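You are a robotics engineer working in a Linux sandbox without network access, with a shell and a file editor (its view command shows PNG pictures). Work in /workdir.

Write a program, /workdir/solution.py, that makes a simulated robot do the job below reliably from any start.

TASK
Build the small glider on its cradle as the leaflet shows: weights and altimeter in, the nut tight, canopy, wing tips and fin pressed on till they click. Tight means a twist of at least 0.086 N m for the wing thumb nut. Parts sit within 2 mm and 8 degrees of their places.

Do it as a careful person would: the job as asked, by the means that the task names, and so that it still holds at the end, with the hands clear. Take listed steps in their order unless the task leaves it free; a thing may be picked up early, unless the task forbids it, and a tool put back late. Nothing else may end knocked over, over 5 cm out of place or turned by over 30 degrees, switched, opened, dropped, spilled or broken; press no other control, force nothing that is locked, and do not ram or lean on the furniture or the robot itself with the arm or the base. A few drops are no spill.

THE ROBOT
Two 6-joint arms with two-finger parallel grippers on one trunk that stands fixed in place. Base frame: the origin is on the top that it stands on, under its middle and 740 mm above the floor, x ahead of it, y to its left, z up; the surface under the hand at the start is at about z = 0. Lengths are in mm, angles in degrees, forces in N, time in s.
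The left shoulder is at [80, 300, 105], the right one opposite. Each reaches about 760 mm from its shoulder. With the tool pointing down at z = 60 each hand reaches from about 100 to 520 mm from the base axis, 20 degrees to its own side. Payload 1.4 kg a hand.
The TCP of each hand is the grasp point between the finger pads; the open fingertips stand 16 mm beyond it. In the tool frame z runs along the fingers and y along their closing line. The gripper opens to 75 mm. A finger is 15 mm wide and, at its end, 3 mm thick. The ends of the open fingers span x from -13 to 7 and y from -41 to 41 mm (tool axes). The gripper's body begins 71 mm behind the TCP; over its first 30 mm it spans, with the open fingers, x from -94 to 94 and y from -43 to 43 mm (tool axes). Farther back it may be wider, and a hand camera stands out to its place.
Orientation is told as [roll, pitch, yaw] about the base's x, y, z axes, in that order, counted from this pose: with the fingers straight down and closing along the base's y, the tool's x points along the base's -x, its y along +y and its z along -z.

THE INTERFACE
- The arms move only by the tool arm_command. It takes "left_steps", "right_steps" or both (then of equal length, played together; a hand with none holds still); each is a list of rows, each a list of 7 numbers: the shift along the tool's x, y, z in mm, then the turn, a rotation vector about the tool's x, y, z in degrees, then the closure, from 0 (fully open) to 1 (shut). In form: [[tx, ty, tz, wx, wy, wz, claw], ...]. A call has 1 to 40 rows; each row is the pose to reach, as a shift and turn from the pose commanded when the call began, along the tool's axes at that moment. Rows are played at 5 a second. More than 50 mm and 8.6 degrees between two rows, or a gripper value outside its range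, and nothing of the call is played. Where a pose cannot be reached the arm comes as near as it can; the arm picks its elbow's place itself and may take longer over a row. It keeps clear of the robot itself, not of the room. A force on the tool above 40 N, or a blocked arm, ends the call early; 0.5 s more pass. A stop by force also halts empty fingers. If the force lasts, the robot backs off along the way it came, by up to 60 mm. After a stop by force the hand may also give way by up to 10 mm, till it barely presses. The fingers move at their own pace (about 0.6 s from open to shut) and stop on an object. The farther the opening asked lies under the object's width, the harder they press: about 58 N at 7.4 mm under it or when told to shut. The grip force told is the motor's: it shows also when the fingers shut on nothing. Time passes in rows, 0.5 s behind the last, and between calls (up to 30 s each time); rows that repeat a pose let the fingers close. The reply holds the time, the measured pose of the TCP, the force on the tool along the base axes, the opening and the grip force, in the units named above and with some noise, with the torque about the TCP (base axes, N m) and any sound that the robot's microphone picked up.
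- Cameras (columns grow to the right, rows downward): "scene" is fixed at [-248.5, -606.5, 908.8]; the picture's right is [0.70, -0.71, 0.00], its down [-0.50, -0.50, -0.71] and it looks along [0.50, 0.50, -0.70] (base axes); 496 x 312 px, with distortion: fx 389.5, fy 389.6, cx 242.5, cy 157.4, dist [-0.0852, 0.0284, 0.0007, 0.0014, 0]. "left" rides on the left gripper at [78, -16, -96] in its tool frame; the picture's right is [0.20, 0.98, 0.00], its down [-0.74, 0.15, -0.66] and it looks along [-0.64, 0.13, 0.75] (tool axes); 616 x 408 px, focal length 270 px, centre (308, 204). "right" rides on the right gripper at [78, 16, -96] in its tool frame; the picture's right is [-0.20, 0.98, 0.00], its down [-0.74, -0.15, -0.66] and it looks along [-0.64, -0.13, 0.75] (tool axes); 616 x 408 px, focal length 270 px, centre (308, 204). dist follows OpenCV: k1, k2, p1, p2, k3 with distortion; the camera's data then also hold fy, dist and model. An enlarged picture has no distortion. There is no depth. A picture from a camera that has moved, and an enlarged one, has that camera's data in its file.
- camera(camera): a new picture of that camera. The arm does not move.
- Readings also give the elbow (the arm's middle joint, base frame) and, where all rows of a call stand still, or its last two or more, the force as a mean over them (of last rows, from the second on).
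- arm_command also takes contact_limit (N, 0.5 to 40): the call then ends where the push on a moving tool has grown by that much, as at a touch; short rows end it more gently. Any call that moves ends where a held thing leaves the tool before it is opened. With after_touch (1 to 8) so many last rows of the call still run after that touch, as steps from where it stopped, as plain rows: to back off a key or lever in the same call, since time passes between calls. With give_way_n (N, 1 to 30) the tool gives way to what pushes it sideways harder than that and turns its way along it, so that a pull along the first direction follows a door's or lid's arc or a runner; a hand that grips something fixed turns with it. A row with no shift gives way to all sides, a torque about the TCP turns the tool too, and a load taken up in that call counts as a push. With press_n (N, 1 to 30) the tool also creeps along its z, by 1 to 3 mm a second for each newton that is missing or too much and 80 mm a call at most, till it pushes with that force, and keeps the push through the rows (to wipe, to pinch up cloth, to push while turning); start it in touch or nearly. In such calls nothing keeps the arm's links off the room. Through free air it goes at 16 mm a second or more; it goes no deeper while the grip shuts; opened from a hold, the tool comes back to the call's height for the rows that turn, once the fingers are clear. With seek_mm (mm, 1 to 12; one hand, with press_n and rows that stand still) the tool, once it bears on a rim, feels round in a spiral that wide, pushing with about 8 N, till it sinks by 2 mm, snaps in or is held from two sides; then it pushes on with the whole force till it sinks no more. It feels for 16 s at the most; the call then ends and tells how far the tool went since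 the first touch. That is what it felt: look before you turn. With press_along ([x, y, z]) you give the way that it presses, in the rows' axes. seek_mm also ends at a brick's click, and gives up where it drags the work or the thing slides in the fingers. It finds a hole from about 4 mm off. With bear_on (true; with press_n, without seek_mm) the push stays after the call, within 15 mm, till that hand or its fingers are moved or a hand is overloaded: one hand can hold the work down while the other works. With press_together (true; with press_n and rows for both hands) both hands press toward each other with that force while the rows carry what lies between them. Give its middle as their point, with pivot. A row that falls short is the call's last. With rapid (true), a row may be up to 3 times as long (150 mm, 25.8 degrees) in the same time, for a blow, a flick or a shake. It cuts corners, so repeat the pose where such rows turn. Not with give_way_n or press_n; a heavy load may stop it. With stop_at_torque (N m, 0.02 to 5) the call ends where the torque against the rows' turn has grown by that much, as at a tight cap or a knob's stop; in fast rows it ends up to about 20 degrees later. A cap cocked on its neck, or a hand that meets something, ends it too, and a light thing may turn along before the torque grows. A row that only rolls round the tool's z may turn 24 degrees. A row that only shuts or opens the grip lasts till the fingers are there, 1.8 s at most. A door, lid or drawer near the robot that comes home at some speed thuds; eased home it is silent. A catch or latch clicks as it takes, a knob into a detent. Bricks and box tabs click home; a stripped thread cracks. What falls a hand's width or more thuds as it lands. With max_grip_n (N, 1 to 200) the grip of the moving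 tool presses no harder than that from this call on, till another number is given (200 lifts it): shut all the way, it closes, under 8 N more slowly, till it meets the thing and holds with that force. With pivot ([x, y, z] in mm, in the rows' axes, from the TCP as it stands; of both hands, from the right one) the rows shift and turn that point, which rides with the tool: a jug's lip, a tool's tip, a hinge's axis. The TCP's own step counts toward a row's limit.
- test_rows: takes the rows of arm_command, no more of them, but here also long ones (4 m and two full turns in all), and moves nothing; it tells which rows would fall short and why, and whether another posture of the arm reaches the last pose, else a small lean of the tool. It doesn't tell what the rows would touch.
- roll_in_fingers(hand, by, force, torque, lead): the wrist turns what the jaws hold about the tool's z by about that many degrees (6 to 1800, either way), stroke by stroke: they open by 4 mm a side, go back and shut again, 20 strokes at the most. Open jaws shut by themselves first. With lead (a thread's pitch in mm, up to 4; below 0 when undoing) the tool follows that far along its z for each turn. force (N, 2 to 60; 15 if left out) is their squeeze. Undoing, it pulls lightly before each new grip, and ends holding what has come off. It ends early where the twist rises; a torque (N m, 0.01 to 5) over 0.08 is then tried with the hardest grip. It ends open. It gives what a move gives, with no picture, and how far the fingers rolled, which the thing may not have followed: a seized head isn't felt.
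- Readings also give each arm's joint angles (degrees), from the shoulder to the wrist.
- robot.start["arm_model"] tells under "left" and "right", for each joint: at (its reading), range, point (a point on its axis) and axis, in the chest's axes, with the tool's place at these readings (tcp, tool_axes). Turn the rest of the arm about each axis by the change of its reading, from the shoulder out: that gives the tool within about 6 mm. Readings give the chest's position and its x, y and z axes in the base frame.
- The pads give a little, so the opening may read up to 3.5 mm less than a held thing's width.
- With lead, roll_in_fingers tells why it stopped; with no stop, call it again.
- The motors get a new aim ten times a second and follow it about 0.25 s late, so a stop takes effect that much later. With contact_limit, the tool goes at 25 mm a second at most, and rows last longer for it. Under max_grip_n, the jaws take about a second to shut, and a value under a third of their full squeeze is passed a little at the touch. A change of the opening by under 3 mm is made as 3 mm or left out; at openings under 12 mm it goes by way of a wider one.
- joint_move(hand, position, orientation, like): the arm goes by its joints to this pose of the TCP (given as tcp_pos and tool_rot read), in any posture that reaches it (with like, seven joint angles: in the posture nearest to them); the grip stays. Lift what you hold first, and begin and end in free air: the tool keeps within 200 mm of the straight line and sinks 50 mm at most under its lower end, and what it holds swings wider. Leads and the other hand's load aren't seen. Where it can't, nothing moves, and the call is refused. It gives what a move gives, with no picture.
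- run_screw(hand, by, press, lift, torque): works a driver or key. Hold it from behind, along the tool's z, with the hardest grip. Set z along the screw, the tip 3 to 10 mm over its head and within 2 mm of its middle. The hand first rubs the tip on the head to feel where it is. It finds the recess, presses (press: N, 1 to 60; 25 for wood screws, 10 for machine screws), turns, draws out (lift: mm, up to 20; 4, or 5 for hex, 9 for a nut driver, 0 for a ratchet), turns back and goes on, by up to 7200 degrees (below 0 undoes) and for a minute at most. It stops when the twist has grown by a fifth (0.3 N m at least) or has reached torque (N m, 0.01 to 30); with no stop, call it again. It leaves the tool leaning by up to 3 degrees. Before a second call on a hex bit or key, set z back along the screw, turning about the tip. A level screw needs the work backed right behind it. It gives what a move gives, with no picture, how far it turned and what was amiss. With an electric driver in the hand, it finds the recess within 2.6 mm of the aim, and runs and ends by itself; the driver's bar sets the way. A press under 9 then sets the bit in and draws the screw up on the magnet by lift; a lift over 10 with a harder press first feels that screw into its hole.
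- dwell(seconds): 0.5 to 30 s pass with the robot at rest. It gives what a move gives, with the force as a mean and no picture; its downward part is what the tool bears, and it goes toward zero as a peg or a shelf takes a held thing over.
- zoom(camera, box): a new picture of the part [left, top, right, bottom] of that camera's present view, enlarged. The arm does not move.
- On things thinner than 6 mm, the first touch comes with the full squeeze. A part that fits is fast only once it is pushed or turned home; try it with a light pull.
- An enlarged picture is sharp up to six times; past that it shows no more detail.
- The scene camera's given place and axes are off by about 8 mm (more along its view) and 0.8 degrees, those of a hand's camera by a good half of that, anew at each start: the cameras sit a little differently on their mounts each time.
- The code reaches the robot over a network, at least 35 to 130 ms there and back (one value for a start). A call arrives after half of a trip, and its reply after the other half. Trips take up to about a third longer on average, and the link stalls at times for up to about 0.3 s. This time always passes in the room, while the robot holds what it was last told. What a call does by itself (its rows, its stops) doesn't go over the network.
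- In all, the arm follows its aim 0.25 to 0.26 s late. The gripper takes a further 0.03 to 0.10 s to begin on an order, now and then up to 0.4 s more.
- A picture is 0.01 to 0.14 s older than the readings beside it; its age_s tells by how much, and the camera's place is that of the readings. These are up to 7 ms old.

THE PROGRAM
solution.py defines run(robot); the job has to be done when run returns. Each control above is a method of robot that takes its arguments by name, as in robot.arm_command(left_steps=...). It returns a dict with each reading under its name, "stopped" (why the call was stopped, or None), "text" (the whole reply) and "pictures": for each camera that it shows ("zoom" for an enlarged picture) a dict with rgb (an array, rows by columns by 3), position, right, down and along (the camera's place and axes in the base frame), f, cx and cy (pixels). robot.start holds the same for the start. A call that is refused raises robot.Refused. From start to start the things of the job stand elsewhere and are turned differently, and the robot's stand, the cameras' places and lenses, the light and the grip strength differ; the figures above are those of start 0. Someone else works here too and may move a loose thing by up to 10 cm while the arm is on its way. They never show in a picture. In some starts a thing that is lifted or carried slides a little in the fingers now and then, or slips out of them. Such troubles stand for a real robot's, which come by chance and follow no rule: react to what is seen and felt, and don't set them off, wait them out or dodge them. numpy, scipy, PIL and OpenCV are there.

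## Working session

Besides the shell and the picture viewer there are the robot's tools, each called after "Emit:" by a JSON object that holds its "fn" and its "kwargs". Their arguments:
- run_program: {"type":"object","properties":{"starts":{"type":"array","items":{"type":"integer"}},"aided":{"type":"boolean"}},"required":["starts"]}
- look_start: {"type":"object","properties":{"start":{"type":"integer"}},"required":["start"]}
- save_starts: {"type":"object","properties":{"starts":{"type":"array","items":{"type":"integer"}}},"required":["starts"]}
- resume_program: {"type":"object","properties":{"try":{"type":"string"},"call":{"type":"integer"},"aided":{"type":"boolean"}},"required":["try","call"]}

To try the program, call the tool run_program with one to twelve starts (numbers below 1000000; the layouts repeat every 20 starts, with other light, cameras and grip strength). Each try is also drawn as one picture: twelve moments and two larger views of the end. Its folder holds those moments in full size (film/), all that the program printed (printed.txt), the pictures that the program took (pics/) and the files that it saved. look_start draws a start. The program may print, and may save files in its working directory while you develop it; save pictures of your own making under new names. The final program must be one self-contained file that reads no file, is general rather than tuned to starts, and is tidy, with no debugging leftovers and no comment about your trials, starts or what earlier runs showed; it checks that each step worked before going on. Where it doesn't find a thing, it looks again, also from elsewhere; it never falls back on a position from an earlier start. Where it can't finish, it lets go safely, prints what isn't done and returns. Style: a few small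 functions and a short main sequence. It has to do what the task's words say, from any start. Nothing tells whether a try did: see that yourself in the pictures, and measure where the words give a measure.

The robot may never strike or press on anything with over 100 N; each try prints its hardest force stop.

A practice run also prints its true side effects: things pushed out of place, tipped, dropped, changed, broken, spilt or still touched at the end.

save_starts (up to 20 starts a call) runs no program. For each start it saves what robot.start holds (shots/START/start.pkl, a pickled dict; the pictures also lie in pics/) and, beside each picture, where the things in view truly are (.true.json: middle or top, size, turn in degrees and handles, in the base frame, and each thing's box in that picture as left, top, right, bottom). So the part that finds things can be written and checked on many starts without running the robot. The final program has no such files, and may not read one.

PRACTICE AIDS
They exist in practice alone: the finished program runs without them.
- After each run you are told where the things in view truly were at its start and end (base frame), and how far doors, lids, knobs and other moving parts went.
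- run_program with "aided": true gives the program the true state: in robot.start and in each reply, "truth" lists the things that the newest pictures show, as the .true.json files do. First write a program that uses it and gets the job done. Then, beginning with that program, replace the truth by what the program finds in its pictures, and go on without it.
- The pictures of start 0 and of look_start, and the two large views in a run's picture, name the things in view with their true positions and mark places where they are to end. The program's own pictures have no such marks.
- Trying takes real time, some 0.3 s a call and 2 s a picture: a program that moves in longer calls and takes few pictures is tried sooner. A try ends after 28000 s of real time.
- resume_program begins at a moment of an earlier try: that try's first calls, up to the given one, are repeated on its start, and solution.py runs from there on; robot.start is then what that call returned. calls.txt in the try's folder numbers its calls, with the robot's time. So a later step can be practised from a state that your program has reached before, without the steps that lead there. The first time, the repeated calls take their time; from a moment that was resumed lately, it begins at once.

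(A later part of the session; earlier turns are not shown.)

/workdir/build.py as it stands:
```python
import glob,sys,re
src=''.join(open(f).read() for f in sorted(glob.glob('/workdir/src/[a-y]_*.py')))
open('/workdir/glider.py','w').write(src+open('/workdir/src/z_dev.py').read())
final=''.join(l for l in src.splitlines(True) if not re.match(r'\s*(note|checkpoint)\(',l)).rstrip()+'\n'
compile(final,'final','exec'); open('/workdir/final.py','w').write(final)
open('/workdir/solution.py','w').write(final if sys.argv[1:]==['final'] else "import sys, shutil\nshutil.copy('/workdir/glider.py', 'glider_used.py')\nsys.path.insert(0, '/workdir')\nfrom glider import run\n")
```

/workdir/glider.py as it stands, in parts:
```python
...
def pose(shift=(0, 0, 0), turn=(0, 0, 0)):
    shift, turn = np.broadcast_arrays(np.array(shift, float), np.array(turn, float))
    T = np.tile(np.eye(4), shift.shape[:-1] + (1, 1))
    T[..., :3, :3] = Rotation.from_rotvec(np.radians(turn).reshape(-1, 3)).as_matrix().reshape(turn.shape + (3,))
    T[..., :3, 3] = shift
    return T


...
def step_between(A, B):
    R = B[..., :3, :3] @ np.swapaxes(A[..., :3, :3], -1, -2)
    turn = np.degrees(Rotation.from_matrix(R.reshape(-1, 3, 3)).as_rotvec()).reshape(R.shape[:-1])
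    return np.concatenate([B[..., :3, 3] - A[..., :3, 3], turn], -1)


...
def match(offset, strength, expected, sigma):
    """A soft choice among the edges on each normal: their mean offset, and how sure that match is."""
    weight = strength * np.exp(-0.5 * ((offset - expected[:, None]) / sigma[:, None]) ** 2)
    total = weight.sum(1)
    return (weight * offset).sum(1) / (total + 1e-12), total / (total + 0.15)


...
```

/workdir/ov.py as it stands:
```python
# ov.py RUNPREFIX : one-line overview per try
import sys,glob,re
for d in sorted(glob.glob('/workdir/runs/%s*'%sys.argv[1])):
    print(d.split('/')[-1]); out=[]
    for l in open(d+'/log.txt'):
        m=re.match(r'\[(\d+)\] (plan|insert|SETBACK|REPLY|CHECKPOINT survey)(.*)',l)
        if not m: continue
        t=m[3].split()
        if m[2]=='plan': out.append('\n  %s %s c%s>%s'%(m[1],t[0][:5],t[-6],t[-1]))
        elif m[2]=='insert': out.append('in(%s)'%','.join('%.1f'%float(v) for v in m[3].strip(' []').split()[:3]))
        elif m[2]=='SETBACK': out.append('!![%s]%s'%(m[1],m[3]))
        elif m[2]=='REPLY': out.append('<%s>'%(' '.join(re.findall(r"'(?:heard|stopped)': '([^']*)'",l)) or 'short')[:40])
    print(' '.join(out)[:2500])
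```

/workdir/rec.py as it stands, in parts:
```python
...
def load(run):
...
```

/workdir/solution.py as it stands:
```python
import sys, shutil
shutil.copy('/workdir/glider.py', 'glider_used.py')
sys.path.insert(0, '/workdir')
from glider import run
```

```bash
cd /workdir && python ov.py 044 | cut -c1-400; for s in 82 23 28 39; do grep -E "turned|level" runs/044_start$s/log.txt | tail -3 | cut -c1-130; done
```

```text
044_start23

  42 front c1.2>0 in(0.1,-0.2,3.5) 
  92 rear c0.3>0 in(-0.6,0.1,5.3) 
  131 altim c1.3>0 in(0.5,-0.0,5.5) 
  173 canop c2.0>0 in(-0.4,-0.9,7.3) in(-1.0,-0.4,7.2) in(1.1,-0.3,2.8) <snap> 
  315 nut c7.0>1 
  346 wing c2.9>0 in(0.2,-0.1,2.6) 
  399 washe c3.0>0 in(0.6,-0.1,2.3) 
  440 nut c1.0>0 in(-0.2,0.6,4.3) 
  613 green c1.4>0 in(-0.1,-0.8,1.5) <snap> 
  660 red c0.8>0 in(0.0,0.2,1.9) <snap> 
  709 tailp c7.4>0 in(0.5,0.1,4.8) 
  779 fin c2.7>0 in(2.4,-0.6,0.8) <snap>
044_start28

  62 front c0.3>0 in(-0.0,-0.5,3.9) 
  108 rear c0.4>0 in(-0.8,-0.1,3.3) 
  151 altim c0.6>0 in(0.8,-0.1,5.5) 
  192 canop c1.0>0 !![196] canopy it is not where it was 
  211 canop c0.2>0 in(-3.5,-2.3,5.3) in(-0.1,0.2,2.4) <snap> 
  311 nut c8.3>1 
  346 wing c3.1>0 in(0.2,-0.0,0.1) 
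  397 washe c3.3>0 in(0.6,-0.1,4.1) 
  455 nut c1.1>0 in(0.3,0.8,4.9) 
  665 green c0.4>0 in(-0.5,-0.1,1.4) <snap> 
  729 red c0.7>0 in(-0.0,0.2,1.6) <snap> 
  775 tailp c17.8>14 
  808 tailp c10.7>0 in(0.1,-0.2,1.4) 
  876 fin c5.7>0 in(1.5,-0.2,1.3) <stopped in row 4 (right hand): the arm w> !![947] fin stopped in row 4 (right hand): the arm was blocked; the commanded pose is now the measured one
044_start39

  57 front c0.5>0 in(-0.5,-0.1,4.8) 
  108 rear c0.4>0 in(-0.3,-0.4,3.5) 
  150 altim c6.7>0 in(0.4,-0.1,5.9) 
  204 canop c0.2>0 in(0.4,-0.8,0.8) <snap> 
  262 wing c0.9>0 in(0.3,-0.1,3.1) 
  306 washe c2.8>0 in(0.6,-0.2,1.6) 
  342 nut c0.6>0 in(-0.2,0.5,4.5) 
  518 green c0.5>0 in(0.2,-0.4,1.6) <snap> 
  570 red c0.4>0 in(0.0,0.6,2.3) <snap> 
  614 tailp c4.0>0 in(0.5,0.5,4.1) 
  688 fin c7.1>1 
  720 fin c1.5>0 in(0.9,0.1,1.2) <snap>
044_start82

  62 front c10.1>0 in(0.3,-0.0,4.1) 
  109 rear c0.3>0 in(0.0,0.6,5.4) 
  150 altim c4.7>0 in(-0.3,-0.2,5.5) 
  202 canop c4.0>0 in(0.5,-0.3,1.3) <snap> 
  259 wing c1.8>0 in(1.9,0.4,20.8) in(0.3,0.2,1.5) 
  351 washe c3.0>0 in(0.4,-0.3,0.3) 
  398 nut c1.1>0 in(-0.0,0.1,5.0) 
  557 green c1.0>0 in(-0.5,-0.6,1.9) <snap> 
  621 red c0.4>0 in(0.1,0.3,2.0) <snap> 
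  671 tailp c6.6>0 in(0.2,0.6,2.2) 
  726 fin c2.1>0 in(1.7,0.0,1.3) <snap>
[552] turned 0.108 22.9 [-2.7 -2.3  3.7] [0.06, 0.09, 0.07] [-0.14  1.95  0.18 -0.22 -0.92  0.84] [ 0.4 -0.1 -1.4  0.   0.   0.3]
[553] turned 0.181 22.9 [-1.1 -0.6  6.7] [-0.01, 0.2, 0.12] [-0.29  2.15 -0.17 -0.35 -0.93  1.39] [ 0.6 -0.3 -1.3 -0.1 -0.2  1. ]
[554] turned 0.266 22.9 [-3.2 -3.2  2.3] [0.14, -0.02, 0.25] [-0.35  1.94  0.04 -0.78 -0.71  1.62] [ 0.7 -0.6 -1.6 -0.4 -0.1  1.3]
[608] turned 0.195 22.9 [-0.3 -1.   4.9] [0.2, -0.09, 0.16] [-0.34  0.54  0.97 -0.21  0.74  1.32] [-1.3 -1.5 -0.8 -0.6  0.2  1. ]
[609] turned 0.203 22.9 [1.8 1.  5.5] [0.0, -0.04, 0.16] [-0.29  0.6   0.95  0.23  0.76  1.41] [-0.6 -1.8 -0.8 -0.6 -0.   1.1]
[610] turned 0.339 22.5 [ 1.5 -0.4  4.3] [0.04, 0.02, 0.35] [-0.24  0.33  1.37  0.14  0.25  1.88] [-0.4 -2.7 -1.1 -1.1 -0.   1.6]
[660] turned 0.144 22.7 [-1.5  0.9  3.9] [0.0, 0.09, 0.06] [0.24 2.34 0.15 1.39 0.53 1.31] [ 0.7 -1.4 -1.2 -0.3 -0.2  0.6]
[661] turned 0.178 22.7 [-2.5  1.8  5.2] [0.03, -0.05, 0.13] [0.23 2.14 0.48 0.83 0.47 1.3 ] [ 0.2 -1.3 -1.2 -0.1 -0.   0.6]
[662] turned 0.332 22.4 [-3.7  3.2  3.1] [-0.01, -0.04, 0.29] [0.14 1.93 0.75 0.35 0.43 2.14] [-0.3 -0.9 -1.4  0.1  0.2  1.4]
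[513] turned 0.125 22.6 [-2.2 -3.   2. ] [0.12, -0.15, 0.1] [-0.3   1.68  0.24 -0.92 -0.96  0.86] [ 0.1  0.1 -1.4 -0.3  0.1  0.5]
[514] turned 0.195 22.3 [-2.6 -2.3  1.8] [0.01, -0.09, 0.15] [-0.39  1.98 -0.22 -0.77 -0.67  1.38] [ 0.1 -0.3 -1.5 -0.3 -0.2  1.1]
[515] turned 0.318 22.3 [1.5 1.1 5.7] [-0.03, 0.02, 0.29] [-0.49  0.92  0.85 -1.15 -0.4   1.98] [ 0.7 -0.3 -1.1 -0.3 -0.5  1.8]
```

View /workdir/runs/044_start28/film.png

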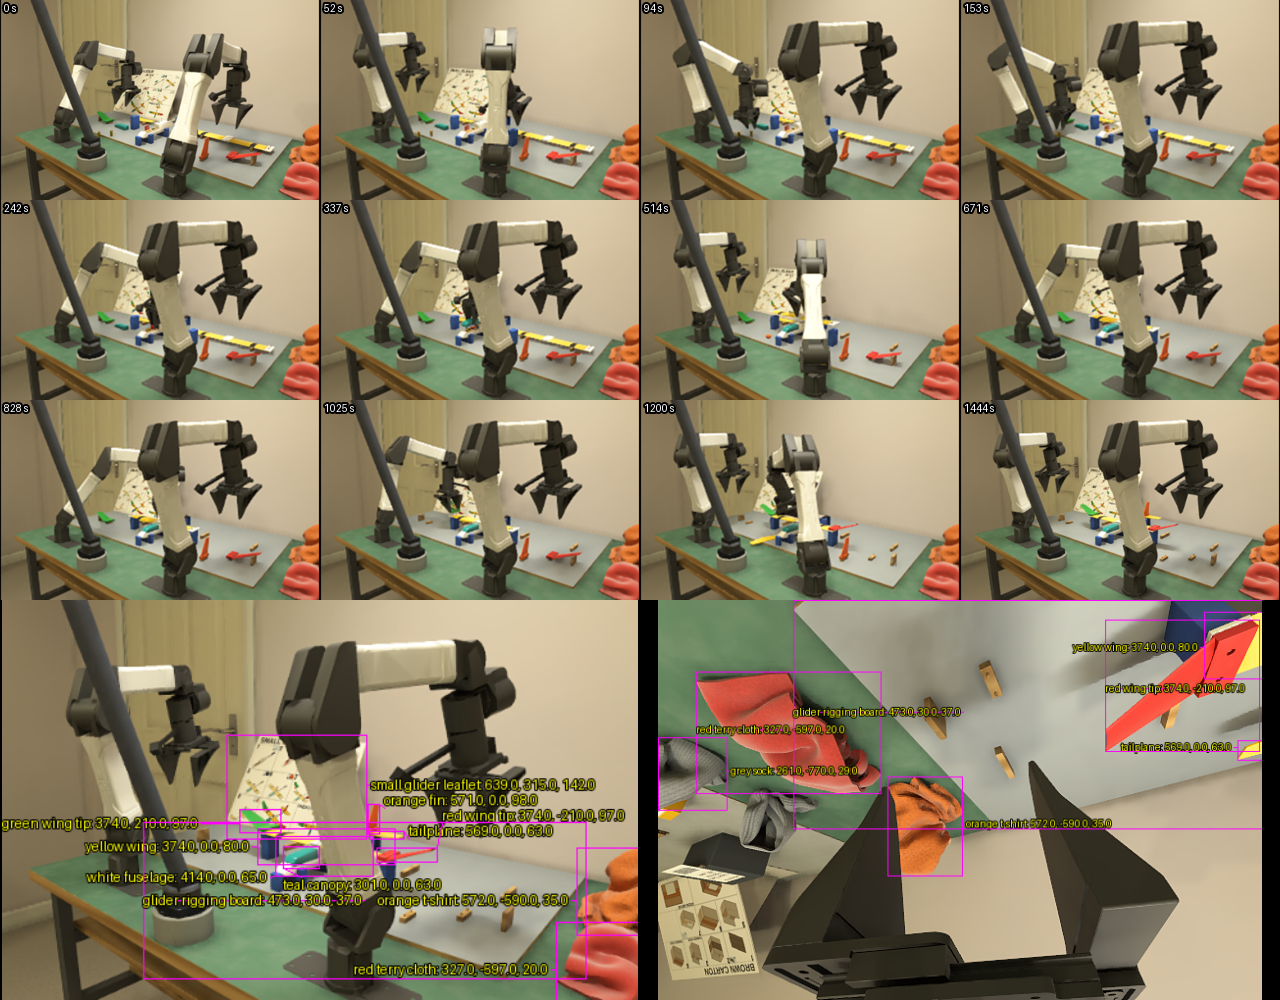

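```bash
cd /workdir && cp -r src old/src_044 && python build.py final && grep -c "" solution.py && grep -n -E "note|checkpoint|open\(" solution.py | head
```

```text
1834
```

Emit:
{"fn": "run_program", "kwargs": {"starts": [20,24]}}

```text
start 20: the program ran to its end; ended at 1131 s after 777 calls; force stops 0; side effects: none; picture: runs/045_start20/film.png
truly, at the start (base frame, mm): brass nose weight middle [149.0, -9.0, 13.0], turned 120.0 degrees; brass nose weight middle [352.0, 239.0, 22.0], turned 31.0 degrees; altimeter middle [297.0, 216.0, 22.0], turned 158.0 degrees; yellow wing middle [443.0, -315.0, 29.0], turned -90.0 degrees; black wing washer middle [228.0, -160.0, 22.0], turned -90.0 degrees; tailplane middle [423.0, 170.0, 25.0], turned -90.0 degrees; teal canopy middle [225.0, 24.0, 20.0], turned 65.0 degrees; wing thumb nut middle [347.0, -355.0, 16.0], turned 64.0 degrees; green wing tip middle [298.0, 322.0, 38.0], turned -90.0 degrees; red wing tip middle [298.0, -437.0, 38.0], turned -90.0 degrees; orange fin middle [231.0, -320.0, 53.0], turned -90.0 degrees; small glider leaflet middle [589.0, 265.0, 142.0], turned -90.0 degrees; white fuselage middle [363.0, -50.0, 65.0], turned -90.0 degrees; glider rigging board middle [423.0, -20.0, 37.0], turned -90.0 degrees; orange t-shirt middle [522.0, -640.0, 35.0], its own corners (two of the hem, then the upper outer ends) [[441.0, -635.0, 2.0], [517.0, -617.0, 1.0], [538.0, -738.0, 1.0], [461.0, -567.0, 3.0]], the middle of its top edge [614.0, -693.0, 2.0], 17% lying open; red terry cloth middle [277.0, -647.0, 20.0], its own corners [[267.0, -621.0, 3.0], [381.0, -622.0, 3.0], [390.0, -650.0, 3.0], [195.0, -580.0, 3.0]], 26% lying open
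truly, at the end (base frame, mm): yellow wing middle [323.0, -50.0, 80.0], turned -91.0 degrees; black wing washer middle [329.0, -50.0, 84.0], turned -30.0 degrees; tailplane middle [519.0, -50.0, 63.0], turned -90.0 degrees; teal canopy middle [251.0, -50.0, 63.0], turned -90.0 degrees; wing thumb nut middle [330.0, -50.0, 93.0], turned -82.0 degrees; green wing tip middle [326.0, 159.0, 97.0], turned -91.0 degrees; red wing tip middle [321.0, -260.0, 97.0], turned -91.0 degrees; orange fin middle [521.0, -50.0, 98.0], turned -90.0 degrees; white fuselage middle [364.0, -50.0, 65.0], turned -90.0 degrees; red terry cloth middle [277.0, -647.0, 20.0], its own corners [[267.0, -621.0, 3.0], [381.0, -622.0, 3.0], [390.0, -650.0, 3.0], [195.0, -580.0, 3.0]], 26% lying open; small glider leaflet middle [589.0, 265.0, 142.0], turned -90.0 degrees; glider rigging board middle [423.0, -20.0, 37.0], turned -90.0 degrees; orange t-shirt middle [522.0, -640.0, 35.0], its own corners (two of the hem, then the upper outer ends) [[441.0, -635.0, 2.0], [517.0, -617.0, 1.0], [538.0, -738.0, 1.0], [461.0, -567.0, 3.0]], the middle of its top edge [614.0, -693.0, 2.0], 17% lying open
The glider is built.

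start 24: the program ran to its end; ended at 1302 s after 868 calls; force stops 0; side effects: none; picture: runs/045_start24/film.png
truly, at the start (base frame, mm): altimeter middle [418.0, 124.0, 22.0], turned 101.0 degrees; yellow wing middle [493.0, -365.0, 29.0], turned -90.0 degrees; black wing washer middle [278.0, -210.0, 22.0], turned -90.0 degrees; tailplane middle [473.0, 120.0, 25.0], turned -90.0 degrees; teal canopy middle [327.0, 138.0, 20.0], turned -12.0 degrees; wing thumb nut middle [581.0, -235.0, 16.0], turned -4.0 degrees; green wing tip middle [348.0, 272.0, 38.0], turned -90.0 degrees; red wing tip middle [348.0, -487.0, 38.0], turned -90.0 degrees; white fuselage middle [413.0, -100.0, 65.0], turned -90.0 degrees; small glider leaflet middle [639.0, 215.0, 142.0], turned -90.0 degrees; glider rigging board middle [473.0, -70.0, 37.0], turned -90.0 degrees; red terry cloth middle [327.0, -697.0, 20.0], its own corners [[317.0, -671.0, 3.0], [431.0, -672.0, 3.0], [440.0, -700.0, 3.0], [245.0, -630.0, 3.0]], 26% lying open; orange t-shirt middle [572.0, -690.0, 35.0], its own corners (two of the hem, then the upper outer ends) [[491.0, -685.0, 2.0], [567.0, -667.0, 1.0], [588.0, -788.0, 1.0], [511.0, -617.0, 3.0]], the middle of its top edge [664.0, -743.0, 2.0], 17% lying open
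truly, at the end (base frame, mm): yellow wing middle [373.0, -101.0, 80.0], turned -90.0 degrees; black wing washer middle [379.0, -101.0, 84.0], turned -49.0 degrees; tailplane middle [568.0, -101.0, 63.0], turned -90.0 degrees; teal canopy middle [301.0, -100.0, 63.0], turned -90.0 degrees; wing thumb nut middle [380.0, -100.0, 93.0], turned -32.0 degrees; green wing tip middle [375.0, 109.0, 97.0], turned -91.0 degrees; red wing tip middle [372.0, -311.0, 97.0], turned -90.0 degrees; orange fin middle [571.0, -100.0, 98.0], turned -90.0 degrees; white fuselage middle [414.0, -100.0, 65.0], turned -90.0 degrees; red terry cloth middle [327.0, -697.0, 20.0], its own corners [[317.0, -671.0, 3.0], [431.0, -672.0, 3.0], [440.0, -700.0, 3.0], [245.0, -630.0, 3.0]], 26% lying open; glider rigging board middle [473.0, -70.0, 37.0], turned -90.0 degrees; small glider leaflet middle [639.0, 215.0, 142.0], turned -90.0 degrees
tailplane: the fingers met something
The glider is built.
```

```bash
cd /workdir && python build.py && cat > t.py <<'EOF'
from glider import *
import glob,re
for d in sorted(glob.glob('runs/04[1-4]*')):
    out=[]
    fs=sorted(glob.glob(d+'/cp_*.pkl'),key=os.path.getmtime)
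    for f in fs:
        n=f.split('cp_')[1][:-4]
        if not re.match(r'(in4|p4_1|p5_1|p6_1|p6_2|p7_1|p8_1|p10_[12])$',n): continue
        b=pickle.load(open(f,'rb'))[0]
        w,fu=b.parts[4],b.fixtures[2]
        s=step_between(fu.pose@w.seat,w.pose)
        out.append('%s:%.1f'%(n,s[5]))
    if out: print(d[5:],' '.join(out))
EOF
python t.py
```

```text
041_start45 in4:0.1 p4_1:0.0 p5_1:0.1 p6_1:0.2 p6_2:-0.4 p7_1:-0.4 p8_1:-0.1
041_start53 in4:0.1 p4_1:0.0 p5_1:-0.1 p6_1:0.2 p6_2:0.3 p7_1:0.0 p8_1:0.3 p10_1:0.4 p10_2:0.2
042_start46 in4:-0.1 p4_1:-0.2 p5_1:-0.4 p6_2:-0.3 p7_1:-0.8 p8_1:-0.5 p10_1:-0.4 p10_2:-0.8
043_start34 in4:0.1 p4_1:0.1 p5_1:0.3 p6_1:-0.1 p6_2:-0.4 p7_1:-0.6 p8_1:-0.4 p10_1:-0.1 p10_2:-0.5
043_start57 in4:0.1 p4_1:0.0 p5_1:0.2 p6_1:0.1 p6_2:-0.1 p7_1:-0.3 p8_1:0.0 p10_1:0.1 p10_2:-0.1
043_start85 in4:0.4 p4_1:0.3 p5_1:0.3 p6_1:0.6 p7_1:0.0 p8_1:0.4 p10_2:0.4
044_start23 in4:-0.3 p4_1:-0.3 p5_1:-0.5 p6_1:-0.5 p6_2:-0.1 p7_1:-0.1 p8_1:0.2 p10_1:-0.1 p10_2:-0.1
044_start28 in4:-0.1 p4_1:-0.0 p5_1:0.3 p6_1:0.3 p6_2:0.1 p7_1:0.0 p8_1:0.2 p10_2:-0.4
044_start39 in4:0.3 p4_1:0.3 p5_1:0.1 p6_1:0.4 p6_2:0.1 p7_1:-0.2 p8_1:0.1 p10_1:0.2 p10_2:0.4
044_start82 in4:0.0 p4_1:0.0 p5_1:0.1 p6_1:-0.1 p6_2:0.1 p7_1:-0.1 p8_1:0.4 p10_1:0.2 p10_2:0.2
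```

```bash
cd /workdir && cat solution.py
```

```text
import sys, shutil
shutil.copy('/workdir/glider.py', 'glider_used.py')
sys.path.insert(0, '/workdir')
from glider import run
```

Emit:
{"fn": "run_program", "kwargs": {"starts": [27,29,90,31]}}

```text
start 27: the program ran to its end; ended at 1177 s after 791 calls; force stops 0; side effects: none; picture: runs/046_start27/film.png
truly, at the start (base frame, mm): altimeter middle [322.0, 161.0, 22.0], turned -23.0 degrees; yellow wing middle [443.0, -315.0, 29.0], turned -90.0 degrees; black wing washer middle [228.0, -160.0, 22.0], turned -90.0 degrees; tailplane middle [423.0, 170.0, 25.0], turned -90.0 degrees; teal canopy middle [270.0, 161.0, 20.0], turned 159.0 degrees; wing thumb nut middle [172.0, -90.0, 16.0], turned -125.0 degrees; green wing tip middle [298.0, 322.0, 38.0], turned -90.0 degrees; red wing tip middle [298.0, -437.0, 38.0], turned -90.0 degrees; orange fin middle [231.0, -320.0, 53.0], turned -90.0 degrees; small glider leaflet middle [589.0, 265.0, 142.0], turned -90.0 degrees; white fuselage middle [363.0, -50.0, 65.0], turned -90.0 degrees; glider rigging board middle [423.0, -20.0, 37.0], turned -90.0 degrees; orange t-shirt middle [522.0, -640.0, 35.0], its own corners (two of the hem, then the upper outer ends) [[441.0, -635.0, 2.0], [517.0, -617.0, 1.0], [538.0, -738.0, 1.0], [461.0, -567.0, 3.0]], the middle of its top edge [614.0, -693.0, 2.0], 17% lying open; red terry cloth middle [277.0, -647.0, 20.0], its own corners [[267.0, -621.0, 3.0], [381.0, -622.0, 3.0], [390.0, -650.0, 3.0], [195.0, -580.0, 3.0]], 26% lying open
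truly, at the end (base frame, mm): yellow wing middle [323.0, -51.0, 80.0], turned -90.0 degrees; black wing washer middle [329.0, -51.0, 84.0], turned 120.0 degrees; tailplane middle [519.0, -50.0, 63.0], turned -90.0 degrees; teal canopy middle [251.0, -50.0, 63.0], turned -90.0 degrees; wing thumb nut middle [329.0, -50.0, 93.0], turned 23.0 degrees; green wing tip middle [323.0, 159.0, 97.0], turned -90.0 degrees; red wing tip middle [323.0, -260.0, 97.0], turned -90.0 degrees; orange fin middle [521.0, -50.0, 98.0], turned -90.0 degrees; white fuselage middle [364.0, -50.0, 65.0], turned -90.0 degrees; small glider leaflet middle [589.0, 265.0, 142.0], turned -90.0 degrees; red terry cloth middle [277.0, -647.0, 20.0], its own corners [[267.0, -621.0, 3.0], [381.0, -622.0, 3.0], [390.0, -650.0, 3.0], [195.0, -580.0, 3.0]], 26% lying open; glider rigging board middle [423.0, -20.0, 37.0], turned -90.0 degrees; orange t-shirt middle [522.0, -640.0, 35.0], its own corners (two of the hem, then the upper outer ends) [[441.0, -635.0, 2.0], [517.0, -617.0, 1.0], [538.0, -738.0, 1.0], [461.0, -567.0, 3.0]], the middle of its top edge [614.0, -693.0, 2.0], 17% lying open
The glider is built.
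real 1440 s, cpu 65 s

start 29: the program ran to its end; ended at 1151 s after 782 calls; force stops 0; side effects: none; picture: runs/046_start29/film.png
truly, at the start (base frame, mm): altimeter middle [378.0, -48.0, 22.0], turned -110.0 degrees; yellow wing middle [493.0, -365.0, 29.0], turned -90.0 degrees; black wing washer middle [278.0, -210.0, 22.0], turned -90.0 degrees; tailplane middle [473.0, 120.0, 25.0], turned -90.0 degrees; teal canopy middle [315.0, 60.0, 20.0], turned 135.0 degrees; wing thumb nut middle [432.0, -184.0, 16.0], turned 93.0 degrees; green wing tip middle [348.0, 272.0, 38.0], turned -90.0 degrees; red wing tip middle [348.0, -487.0, 38.0], turned -90.0 degrees; orange fin middle [281.0, -370.0, 53.0], turned -90.0 degrees; white fuselage middle [413.0, -100.0, 65.0], turned -90.0 degrees; small glider leaflet middle [639.0, 215.0, 142.0], turned -90.0 degrees; glider rigging board middle [473.0, -70.0, 37.0], turned -90.0 degrees; red terry cloth middle [327.0, -697.0, 20.0], its own corners [[317.0, -671.0, 3.0], [431.0, -672.0, 3.0], [440.0, -700.0, 3.0], [245.0, -630.0, 3.0]], 26% lying open; orange t-shirt middle [572.0, -690.0, 35.0], its own corners (two of the hem, then the upper outer ends) [[491.0, -685.0, 2.0], [567.0, -667.0, 1.0], [588.0, -788.0, 1.0], [511.0, -617.0, 3.0]], the middle of its top edge [664.0, -743.0, 2.0], 17% lying open
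truly, at the end (base frame, mm): yellow wing middle [374.0, -101.0, 80.0], turned -90.0 degrees; black wing washer middle [380.0, -101.0, 84.0], turned -105.0 degrees; tailplane middle [569.0, -100.0, 63.0], turned -90.0 degrees; teal canopy middle [301.0, -100.0, 63.0], turned -90.0 degrees; wing thumb nut middle [380.0, -100.0, 93.0], turned 36.0 degrees; green wing tip middle [373.0, 109.0, 97.0], turned -90.0 degrees; red wing tip middle [374.0, -310.0, 97.0], turned -90.0 degrees; orange fin middle [571.0, -100.0, 98.0], turned -90.0 degrees; white fuselage middle [414.0, -100.0, 65.0], turned -90.0 degrees; red terry cloth middle [327.0, -697.0, 20.0], its own corners [[317.0, -671.0, 3.0], [431.0, -672.0, 3.0], [440.0, -700.0, 3.0], [245.0, -630.0, 3.0]], 26% lying open; glider rigging board middle [473.0, -70.0, 37.0], turned -90.0 degrees; small glider leaflet middle [639.0, 215.0, 142.0], turned -90.0 degrees
The glider is built.
real 1382 s, cpu 61 s

start 90: the program ran to its end; ended at 1160 s after 765 calls; force stops 0; side effects: none; picture: runs/046_start90/film.png
truly, at the start (base frame, mm): altimeter middle [410.0, 77.0, 22.0], turned -55.0 degrees; yellow wing middle [493.0, -415.0, 29.0], turned -90.0 degrees; black wing washer middle [278.0, -260.0, 22.0], turned -90.0 degrees; tailplane middle [473.0, 70.0, 25.0], turned -90.0 degrees; teal canopy middle [280.0, 64.0, 20.0], turned 165.0 degrees; wing thumb nut middle [426.0, -391.0, 16.0], turned -59.0 degrees; green wing tip middle [348.0, 222.0, 38.0], turned -90.0 degrees; red wing tip middle [348.0, -537.0, 38.0], turned -90.0 degrees; orange fin middle [281.0, -420.0, 53.0], turned -90.0 degrees; small glider leaflet middle [639.0, 165.0, 142.0], turned -90.0 degrees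; red terry cloth middle [327.0, -747.0, 20.0], its own corners [[317.0, -721.0, 3.0], [431.0, -722.0, 3.0], [440.0, -750.0, 3.0], [245.0, -680.0, 3.0]], 26% lying open; white fuselage middle [413.0, -150.0, 65.0], turned -90.0 degrees; yellow polishing cloth middle [83.0, -899.0, 24.0], its own corners [[163.0, -875.0, 3.0], [142.0, -949.0, 10.0], [102.0, -955.0, 1.0], [57.0, -816.0, 2.0]], 22% lying open; grey sock middle [261.0, -920.0, 29.0], its own corners (two of the hem, then the upper outer ends) [[235.0, -956.0, 5.0], [290.0, -904.0, 9.0], [248.0, -885.0, 10.0], [293.0, -879.0, 10.0]], the middle of its top edge [259.0, -959.0, 35.0], 21% lying open; glider rigging board middle [473.0, -120.0, 37.0], turned -90.0 degrees; orange t-shirt middle [572.0, -740.0, 35.0], its own corners (two of the hem, then the upper outer ends) [[491.0, -735.0, 2.0], [567.0, -717.0, 1.0], [588.0, -838.0, 1.0], [511.0, -667.0, 3.0]], the middle of its top edge [664.0, -793.0, 2.0], 17% lying open
truly, at the end (base frame, mm): yellow wing middle [373.0, -150.0, 80.0], turned -90.0 degrees; black wing washer middle [379.0, -150.0, 84.0], turned 105.0 degrees; tailplane middle [569.0, -150.0, 63.0], turned -90.0 degrees; teal canopy middle [301.0, -150.0, 63.0], turned -90.0 degrees; wing thumb nut middle [380.0, -150.0, 93.0], turned -44.0 degrees; green wing tip middle [372.0, 59.0, 97.0], turned -89.0 degrees; red wing tip middle [374.0, -360.0, 97.0], turned -90.0 degrees; orange fin middle [571.0, -150.0, 98.0], turned -90.0 degrees; white fuselage middle [414.0, -150.0, 65.0], turned -90.0 degrees; glider rigging board middle [473.0, -120.0, 37.0], turned -90.0 degrees; small glider leaflet middle [639.0, 165.0, 142.0], turned -90.0 degrees; red terry cloth middle [327.0,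 -747.0, 20.0], its own corners [[317.0, -721.0, 3.0], [431.0, -722.0, 3.0], [440.0, -750.0, 3.0], [245.0, -680.0, 3.0]], 26% lying open
The glider is built.
real 1378 s, cpu 54 s

start 31: the program ran to its end; ended at 1255 s after 863 calls; force stops 0; side effects: none; picture: runs/046_start31/film.png
truly, at the start (base frame, mm): altimeter middle [327.0, 41.0, 22.0], turned 85.0 degrees; yellow wing middle [493.0, -365.0, 29.0], turned -90.0 degrees; black wing washer middle [278.0, -210.0, 22.0], turned -90.0 degrees; tailplane middle [473.0, 120.0, 25.0], turned -90.0 degrees; teal canopy middle [297.0, 172.0, 20.0], turned 74.0 degrees; wing thumb nut middle [225.0, -209.0, 16.0], turned 132.0 degrees; green wing tip middle [348.0, 272.0, 38.0], turned -90.0 degrees; red wing tip middle [348.0, -487.0, 38.0], turned -90.0 degrees; orange fin middle [281.0, -370.0, 53.0], turned -90.0 degrees; white fuselage middle [413.0, -100.0, 65.0], turned -90.0 degrees; small glider leaflet middle [639.0, 215.0, 142.0], turned -90.0 degrees; glider rigging board middle [473.0, -70.0, 37.0], turned -90.0 degrees; red terry cloth middle [327.0, -697.0, 20.0], its own corners [[317.0, -671.0, 3.0], [431.0, -672.0, 3.0], [440.0, -700.0, 3.0], [245.0, -630.0, 3.0]], 26% lying open; orange t-shirt middle [572.0, -690.0, 35.0], its own corners (two of the hem, then the upper outer ends) [[491.0, -685.0, 2.0], [567.0, -667.0, 1.0], [588.0, -788.0, 1.0], [511.0, -617.0, 3.0]], the middle of its top edge [664.0, -743.0, 2.0], 17% lying open
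truly, at the end (base frame, mm): yellow wing middle [373.0, -100.0, 80.0], turned -90.0 degrees; black wing washer middle [379.0, -100.0, 84.0], turned -45.0 degrees; tailplane middle [569.0, -100.0, 63.0], turned -90.0 degrees; teal canopy middle [300.0, -100.0, 63.0], turned -90.0 degrees; wing thumb nut middle [379.0, -100.0, 93.0], turned -121.0 degrees; green wing tip middle [371.0, 110.0, 97.0], turned -89.0 degrees; red wing tip middle [375.0, -310.0, 97.0], turned -90.0 degrees; orange fin middle [571.0, -100.0, 98.0], turned -90.0 degrees; white fuselage middle [413.0, -100.0, 65.0], turned -90.0 degrees; red terry cloth middle [327.0, -697.0, 20.0], its own corners [[317.0, -671.0, 3.0], [431.0, -672.0, 3.0], [440.0, -700.0, 3.0], [245.0, -630.0, 3.0]], 26% lying open; glider rigging board middle [473.0, -70.0, 37.0], turned -90.0 degrees; small glider leaflet middle [639.0, 215.0, 142.0], turned -90.0 degrees
The glider is built.
real 1533 s, cpu 61 s
```

```bash
cd /workdir; python ov.py 046 | grep -E "start|!!|in\(.*in\(" | cut -c1-300
```

```text
046_start27
  169 canop c0.1>0 in(-3.4,-2.4,5.6) in(0.6,0.2,0.9) <snap> 
046_start29
046_start31
  576 green c1.1>0 in(-0.2,0.7,7.0) in(-0.0,-0.7,1.5) <snap> 
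046_start90
  170 canop c1.1>0 in(-0.1,-0.7,5.8) in(-0.1,-0.1,2.7) <snap> 
```

Emit:
{"fn": "run_program", "kwargs": {"starts": [32,35,36,38]}}

```text
start 32: the program ran to its end; ended at 1293 s after 858 calls; force stops 0; side effects: none; picture: runs/047_start32/film.png
truly, at the start (base frame, mm): altimeter middle [416.0, 175.0, 22.0], turned -109.0 degrees; yellow wing middle [493.0, -365.0, 29.0], turned -90.0 degrees; black wing washer middle [278.0, -210.0, 22.0], turned -90.0 degrees; tailplane middle [473.0, 120.0, 25.0], turned -90.0 degrees; teal canopy middle [344.0, 146.0, 20.0], turned -41.0 degrees; wing thumb nut middle [428.0, -289.0, 16.0], turned -161.0 degrees; green wing tip middle [348.0, 272.0, 38.0], turned -90.0 degrees; red wing tip middle [348.0, -487.0, 38.0], turned -90.0 degrees; orange fin middle [281.0, -370.0, 53.0], turned -90.0 degrees; white fuselage middle [413.0, -100.0, 65.0], turned -90.0 degrees; small glider leaflet middle [639.0, 215.0, 142.0], turned -90.0 degrees; glider rigging board middle [473.0, -70.0, 37.0], turned -90.0 degrees; red terry cloth middle [327.0, -697.0, 20.0], its own corners [[317.0, -671.0, 3.0], [431.0, -672.0, 3.0], [440.0, -700.0, 3.0], [245.0, -630.0, 3.0]], 26% lying open; orange t-shirt middle [572.0, -690.0, 35.0], its own corners (two of the hem, then the upper outer ends) [[491.0, -685.0, 2.0], [567.0, -667.0, 1.0], [588.0, -788.0, 1.0], [511.0, -617.0, 3.0]], the middle of its top edge [664.0, -743.0, 2.0], 17% lying open
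truly, at the end (base frame, mm): yellow wing middle [374.0, -100.0, 80.0], turned -90.0 degrees; black wing washer middle [380.0, -100.0, 84.0], turned 136.0 degrees; tailplane middle [569.0, -100.0, 63.0], turned -90.0 degrees; teal canopy middle [301.0, -100.0, 63.0], turned -90.0 degrees; wing thumb nut middle [380.0, -100.0, 93.0], turned 9.0 degrees; green wing tip middle [372.0, 110.0, 97.0], turned -89.0 degrees; red wing tip middle [375.0, -310.0, 97.0], turned -90.0 degrees; orange fin middle [571.0, -100.0, 98.0], turned -90.0 degrees; white fuselage middle [414.0, -100.0, 65.0], turned -90.0 degrees; red terry cloth middle [327.0, -697.0, 20.0], its own corners [[317.0, -671.0, 3.0], [431.0, -672.0, 3.0], [440.0, -700.0, 3.0], [245.0, -630.0, 3.0]], 26% lying open; glider rigging board middle [473.0, -70.0, 37.0], turned -90.0 degrees; small glider leaflet middle [639.0, 215.0, 142.0], turned -90.0 degrees
nut: it is not where it was
The glider is built.
real 1798 s, cpu 64 s

start 35: the program ran to its end; ended at 1261 s after 809 calls; force stops 0; side effects: none; picture: runs/047_start35/film.png
truly, at the start (base frame, mm): brass nose weight middle [221.0, 73.0, 22.0], turned -49.0 degrees; altimeter middle [384.0, 100.0, 22.0], turned -34.0 degrees; yellow wing middle [493.0, -415.0, 29.0], turned -90.0 degrees; black wing washer middle [278.0, -260.0, 22.0], turned -90.0 degrees; tailplane middle [473.0, 70.0, 25.0], turned -90.0 degrees; teal canopy middle [436.0, -65.0, 20.0], turned -54.0 degrees; green wing tip middle [348.0, 222.0, 38.0], turned -90.0 degrees; red wing tip middle [348.0, -537.0, 38.0], turned -90.0 degrees; orange fin middle [281.0, -420.0, 53.0], turned -90.0 degrees; red terry cloth middle [327.0, -747.0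, 20.0], its own corners [[317.0, -721.0, 3.0], [431.0, -722.0, 3.0], [440.0, -750.0, 3.0], [245.0, -680.0, 3.0]], 26% lying open; small glider leaflet middle [639.0, 165.0, 142.0], turned -90.0 degrees; white fuselage middle [413.0, -150.0, 65.0], turned -90.0 degrees; grey sock middle [261.0, -920.0, 29.0], its own corners (two of the hem, then the upper outer ends) [[235.0, -956.0, 5.0], [290.0, -904.0, 9.0], [248.0, -885.0, 10.0], [293.0, -879.0, 10.0]], the middle of its top edge [259.0, -959.0, 35.0], 21% lying open; yellow polishing cloth middle [83.0, -899.0, 24.0], its own corners [[163.0, -875.0, 3.0], [142.0, -949.0, 10.0], [102.0, -955.0, 1.0], [57.0, -816.0, 2.0]], 22% lying open; orange t-shirt middle [572.0, -740.0, 35.0], its own corners (two of the hem, then the upper outer ends) [[491.0, -735.0, 2.0], [567.0, -717.0, 1.0], [588.0, -838.0, 1.0], [511.0, -667.0, 3.0]], the middle of its top edge [664.0, -793.0, 2.0], 17% lying open; glider rigging board middle [473.0, -120.0, 37.0], turned -90.0 degrees
truly, at the end (base frame, mm): yellow wing middle [373.0, -151.0, 80.0], turned -90.0 degrees; black wing washer middle [379.0, -151.0, 84.0], turned -88.0 degrees; tailplane middle [569.0, -150.0, 63.0], turned -90.0 degrees; teal canopy middle [301.0, -150.0, 63.0], turned -90.0 degrees; wing thumb nut middle [380.0, -150.0, 93.0], turned 50.0 degrees; green wing tip middle [374.0, 59.0, 97.0], turned -90.0 degrees; red wing tip middle [372.0, -361.0, 97.0], turned -90.0 degrees; orange fin middle [571.0, -150.0, 98.0], turned -90.0 degrees; white fuselage middle [414.0, -150.0, 65.0], turned -90.0 degrees; glider rigging board middle [473.0, -120.0, 37.0], turned -90.0 degrees; small glider leaflet middle [639.0, 165.0, 142.0], turned -90.0 degrees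; red terry cloth middle [327.0, -747.0, 20.0], its own corners [[317.0, -721.0, 3.0], [431.0, -722.0, 3.0], [440.0, -750.0, 3.0], [245.0, -680.0, 3.0]], 26% lying open
front weight: stopped in row 9 (right hand): the held thing left the tool; the commanded pose is now the measured one
wing: the fingers met something
The glider is built.
real 1786 s, cpu 64 s

start 36: the program ran to its end; ended at 1144 s after 747 calls; force stops 0; side effects: none; picture: runs/047_start36/film.png
truly, at the start (base frame, mm): brass nose weight middle [88.0, -30.0, 13.0], turned -80.0 degrees; brass nose weight middle [162.0, 85.0, 22.0], turned -157.0 degrees; altimeter middle [316.0, 123.0, 22.0], turned -106.0 degrees; yellow wing middle [443.0, -365.0, 29.0], turned -90.0 degrees; black wing washer middle [228.0, -210.0, 22.0], turned -90.0 degrees; tailplane middle [423.0, 120.0, 25.0], turned -90.0 degrees; teal canopy middle [258.0, -5.0, 20.0], turned 47.0 degrees; wing thumb nut middle [520.0, -166.0, 16.0], turned -49.0 degrees; green wing tip middle [298.0, 272.0, 38.0], turned -90.0 degrees; red wing tip middle [298.0, -487.0, 38.0], turned -90.0 degrees; orange fin middle [231.0, -370.0, 53.0], turned -90.0 degrees; small glider leaflet middle [589.0, 215.0, 142.0], turned -90.0 degrees; white fuselage middle [363.0, -100.0, 65.0], turned -90.0 degrees; glider rigging board middle [423.0, -70.0, 37.0], turned -90.0 degrees; orange t-shirt middle [522.0, -690.0, 35.0], its own corners (two of the hem, then the upper outer ends) [[441.0, -685.0, 2.0], [517.0, -667.0, 1.0], [538.0, -788.0, 1.0], [461.0, -617.0, 3.0]], the middle of its top edge [614.0, -743.0, 2.0], 17% lying open; red terry cloth middle [277.0, -697.0, 20.0], its own corners [[267.0,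 -671.0, 3.0], [381.0, -672.0, 3.0], [390.0, -700.0, 3.0], [195.0, -630.0, 3.0]], 26% lying open
truly, at the end (base frame, mm): yellow wing middle [323.0, -100.0, 80.0], turned -90.0 degrees; black wing washer middle [329.0, -100.0, 84.0], turned -75.0 degrees; tailplane middle [519.0, -100.0, 63.0], turned -90.0 degrees; teal canopy middle [251.0, -100.0, 63.0], turned -90.0 degrees; wing thumb nut middle [330.0, -100.0, 93.0], turned 14.0 degrees; green wing tip middle [322.0, 109.0, 97.0], turned -90.0 degrees; red wing tip middle [324.0, -310.0, 97.0], turned -90.0 degrees; orange fin middle [521.0, -100.0, 98.0], turned -90.0 degrees; white fuselage middle [364.0, -100.0, 65.0], turned -90.0 degrees; small glider leaflet middle [589.0, 215.0, 142.0], turned -90.0 degrees; glider rigging board middle [423.0, -70.0, 37.0], turned -90.0 degrees; red terry cloth middle [277.0, -697.0, 20.0], its own corners [[267.0, -671.0, 3.0], [381.0, -672.0, 3.0], [390.0, -700.0, 3.0], [195.0, -630.0, 3.0]], 26% lying open
nut: it is not where it was
The glider is built.
real 1565 s, cpu 59 s

start 38: the program ran to its end; ended at 1879 s after 1221 calls; force stops 0; side effects: none; picture: runs/047_start38/film.png
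truly, at the start (base frame, mm): brass nose weight middle [95.0, 8.0, 13.0], turned 24.0 degrees; brass nose weight middle [144.0, 241.0, 13.0], turned -31.0 degrees; altimeter middle [262.0, 80.0, 22.0], turned -147.0 degrees; yellow wing middle [443.0, -315.0, 29.0], turned -90.0 degrees; tailplane middle [423.0, 170.0, 25.0], turned -90.0 degrees; teal canopy middle [346.0, 204.0, 20.0], turned -172.0 degrees; wing thumb nut middle [166.0, -76.0, 16.0], turned -131.0 degrees; green wing tip middle [298.0, 322.0, 38.0], turned -90.0 degrees; red wing tip middle [298.0, -437.0, 38.0], turned -90.0 degrees; orange fin middle [231.0, -320.0, 53.0], turned -90.0 degrees; small glider leaflet middle [589.0, 265.0, 142.0], turned -90.0 degrees; white fuselage middle [363.0, -50.0, 65.0], turned -90.0 degrees; glider rigging board middle [423.0, -20.0, 37.0], turned -90.0 degrees; orange t-shirt middle [522.0, -640.0, 35.0], its own corners (two of the hem, then the upper outer ends) [[441.0, -635.0, 2.0], [517.0, -617.0, 1.0], [538.0, -738.0, 1.0], [461.0, -567.0, 3.0]], the middle of its top edge [614.0, -693.0, 2.0], 17% lying open; red terry cloth middle [277.0, -647.0, 20.0], its own corners [[267.0, -621.0, 3.0], [381.0, -622.0, 3.0], [390.0, -650.0, 3.0], [195.0, -580.0, 3.0]], 26% lying open
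truly, at the end (base frame, mm): yellow wing middle [324.0, -50.0, 80.0], turned -90.0 degrees; black wing washer middle [330.0, -50.0, 84.0], turned -30.0 degrees; tailplane middle [519.0, -51.0, 63.0], turned -90.0 degrees; teal canopy middle [251.0, -51.0, 63.0], turned -90.0 degrees; wing thumb nut middle [330.0, -50.0, 93.0], turned -180.0 degrees; green wing tip middle [322.0, 160.0, 97.0], turned -89.0 degrees; red wing tip middle [326.0, -260.0, 97.0], turned -89.0 degrees; orange fin middle [521.0, -50.0, 98.0], turned -90.0 degrees; white fuselage middle [364.0, -50.0, 65.0], turned -90.0 degrees; red terry cloth middle [277.0, -647.0, 20.0], its own corners [[267.0, -621.0, 3.0], [381.0, -622.0, 3.0], [390.0, -650.0, 3.0], [195.0, -580.0, 3.0]], 26% lying open; small glider leaflet middle [589.0, 265.0, 142.0], turned -90.0 degrees; glider rigging board middle [423.0, -20.0, 37.0], turned -90.0 degrees; orange t-shirt middle [522.0, -640.0, 35.0], its own corners (two of the hem, then the upper outer ends) [[441.0, -635.0, 2.0], [517.0, -617.0, 1.0], [538.0, -738.0, 1.0], [461.0, -567.0, 3.0]], the middle of its top edge [614.0, -693.0, 2.0], 17% lying open
tailplane: it does not go in
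The glider is built.
real 3384 s, cpu 82 s
```

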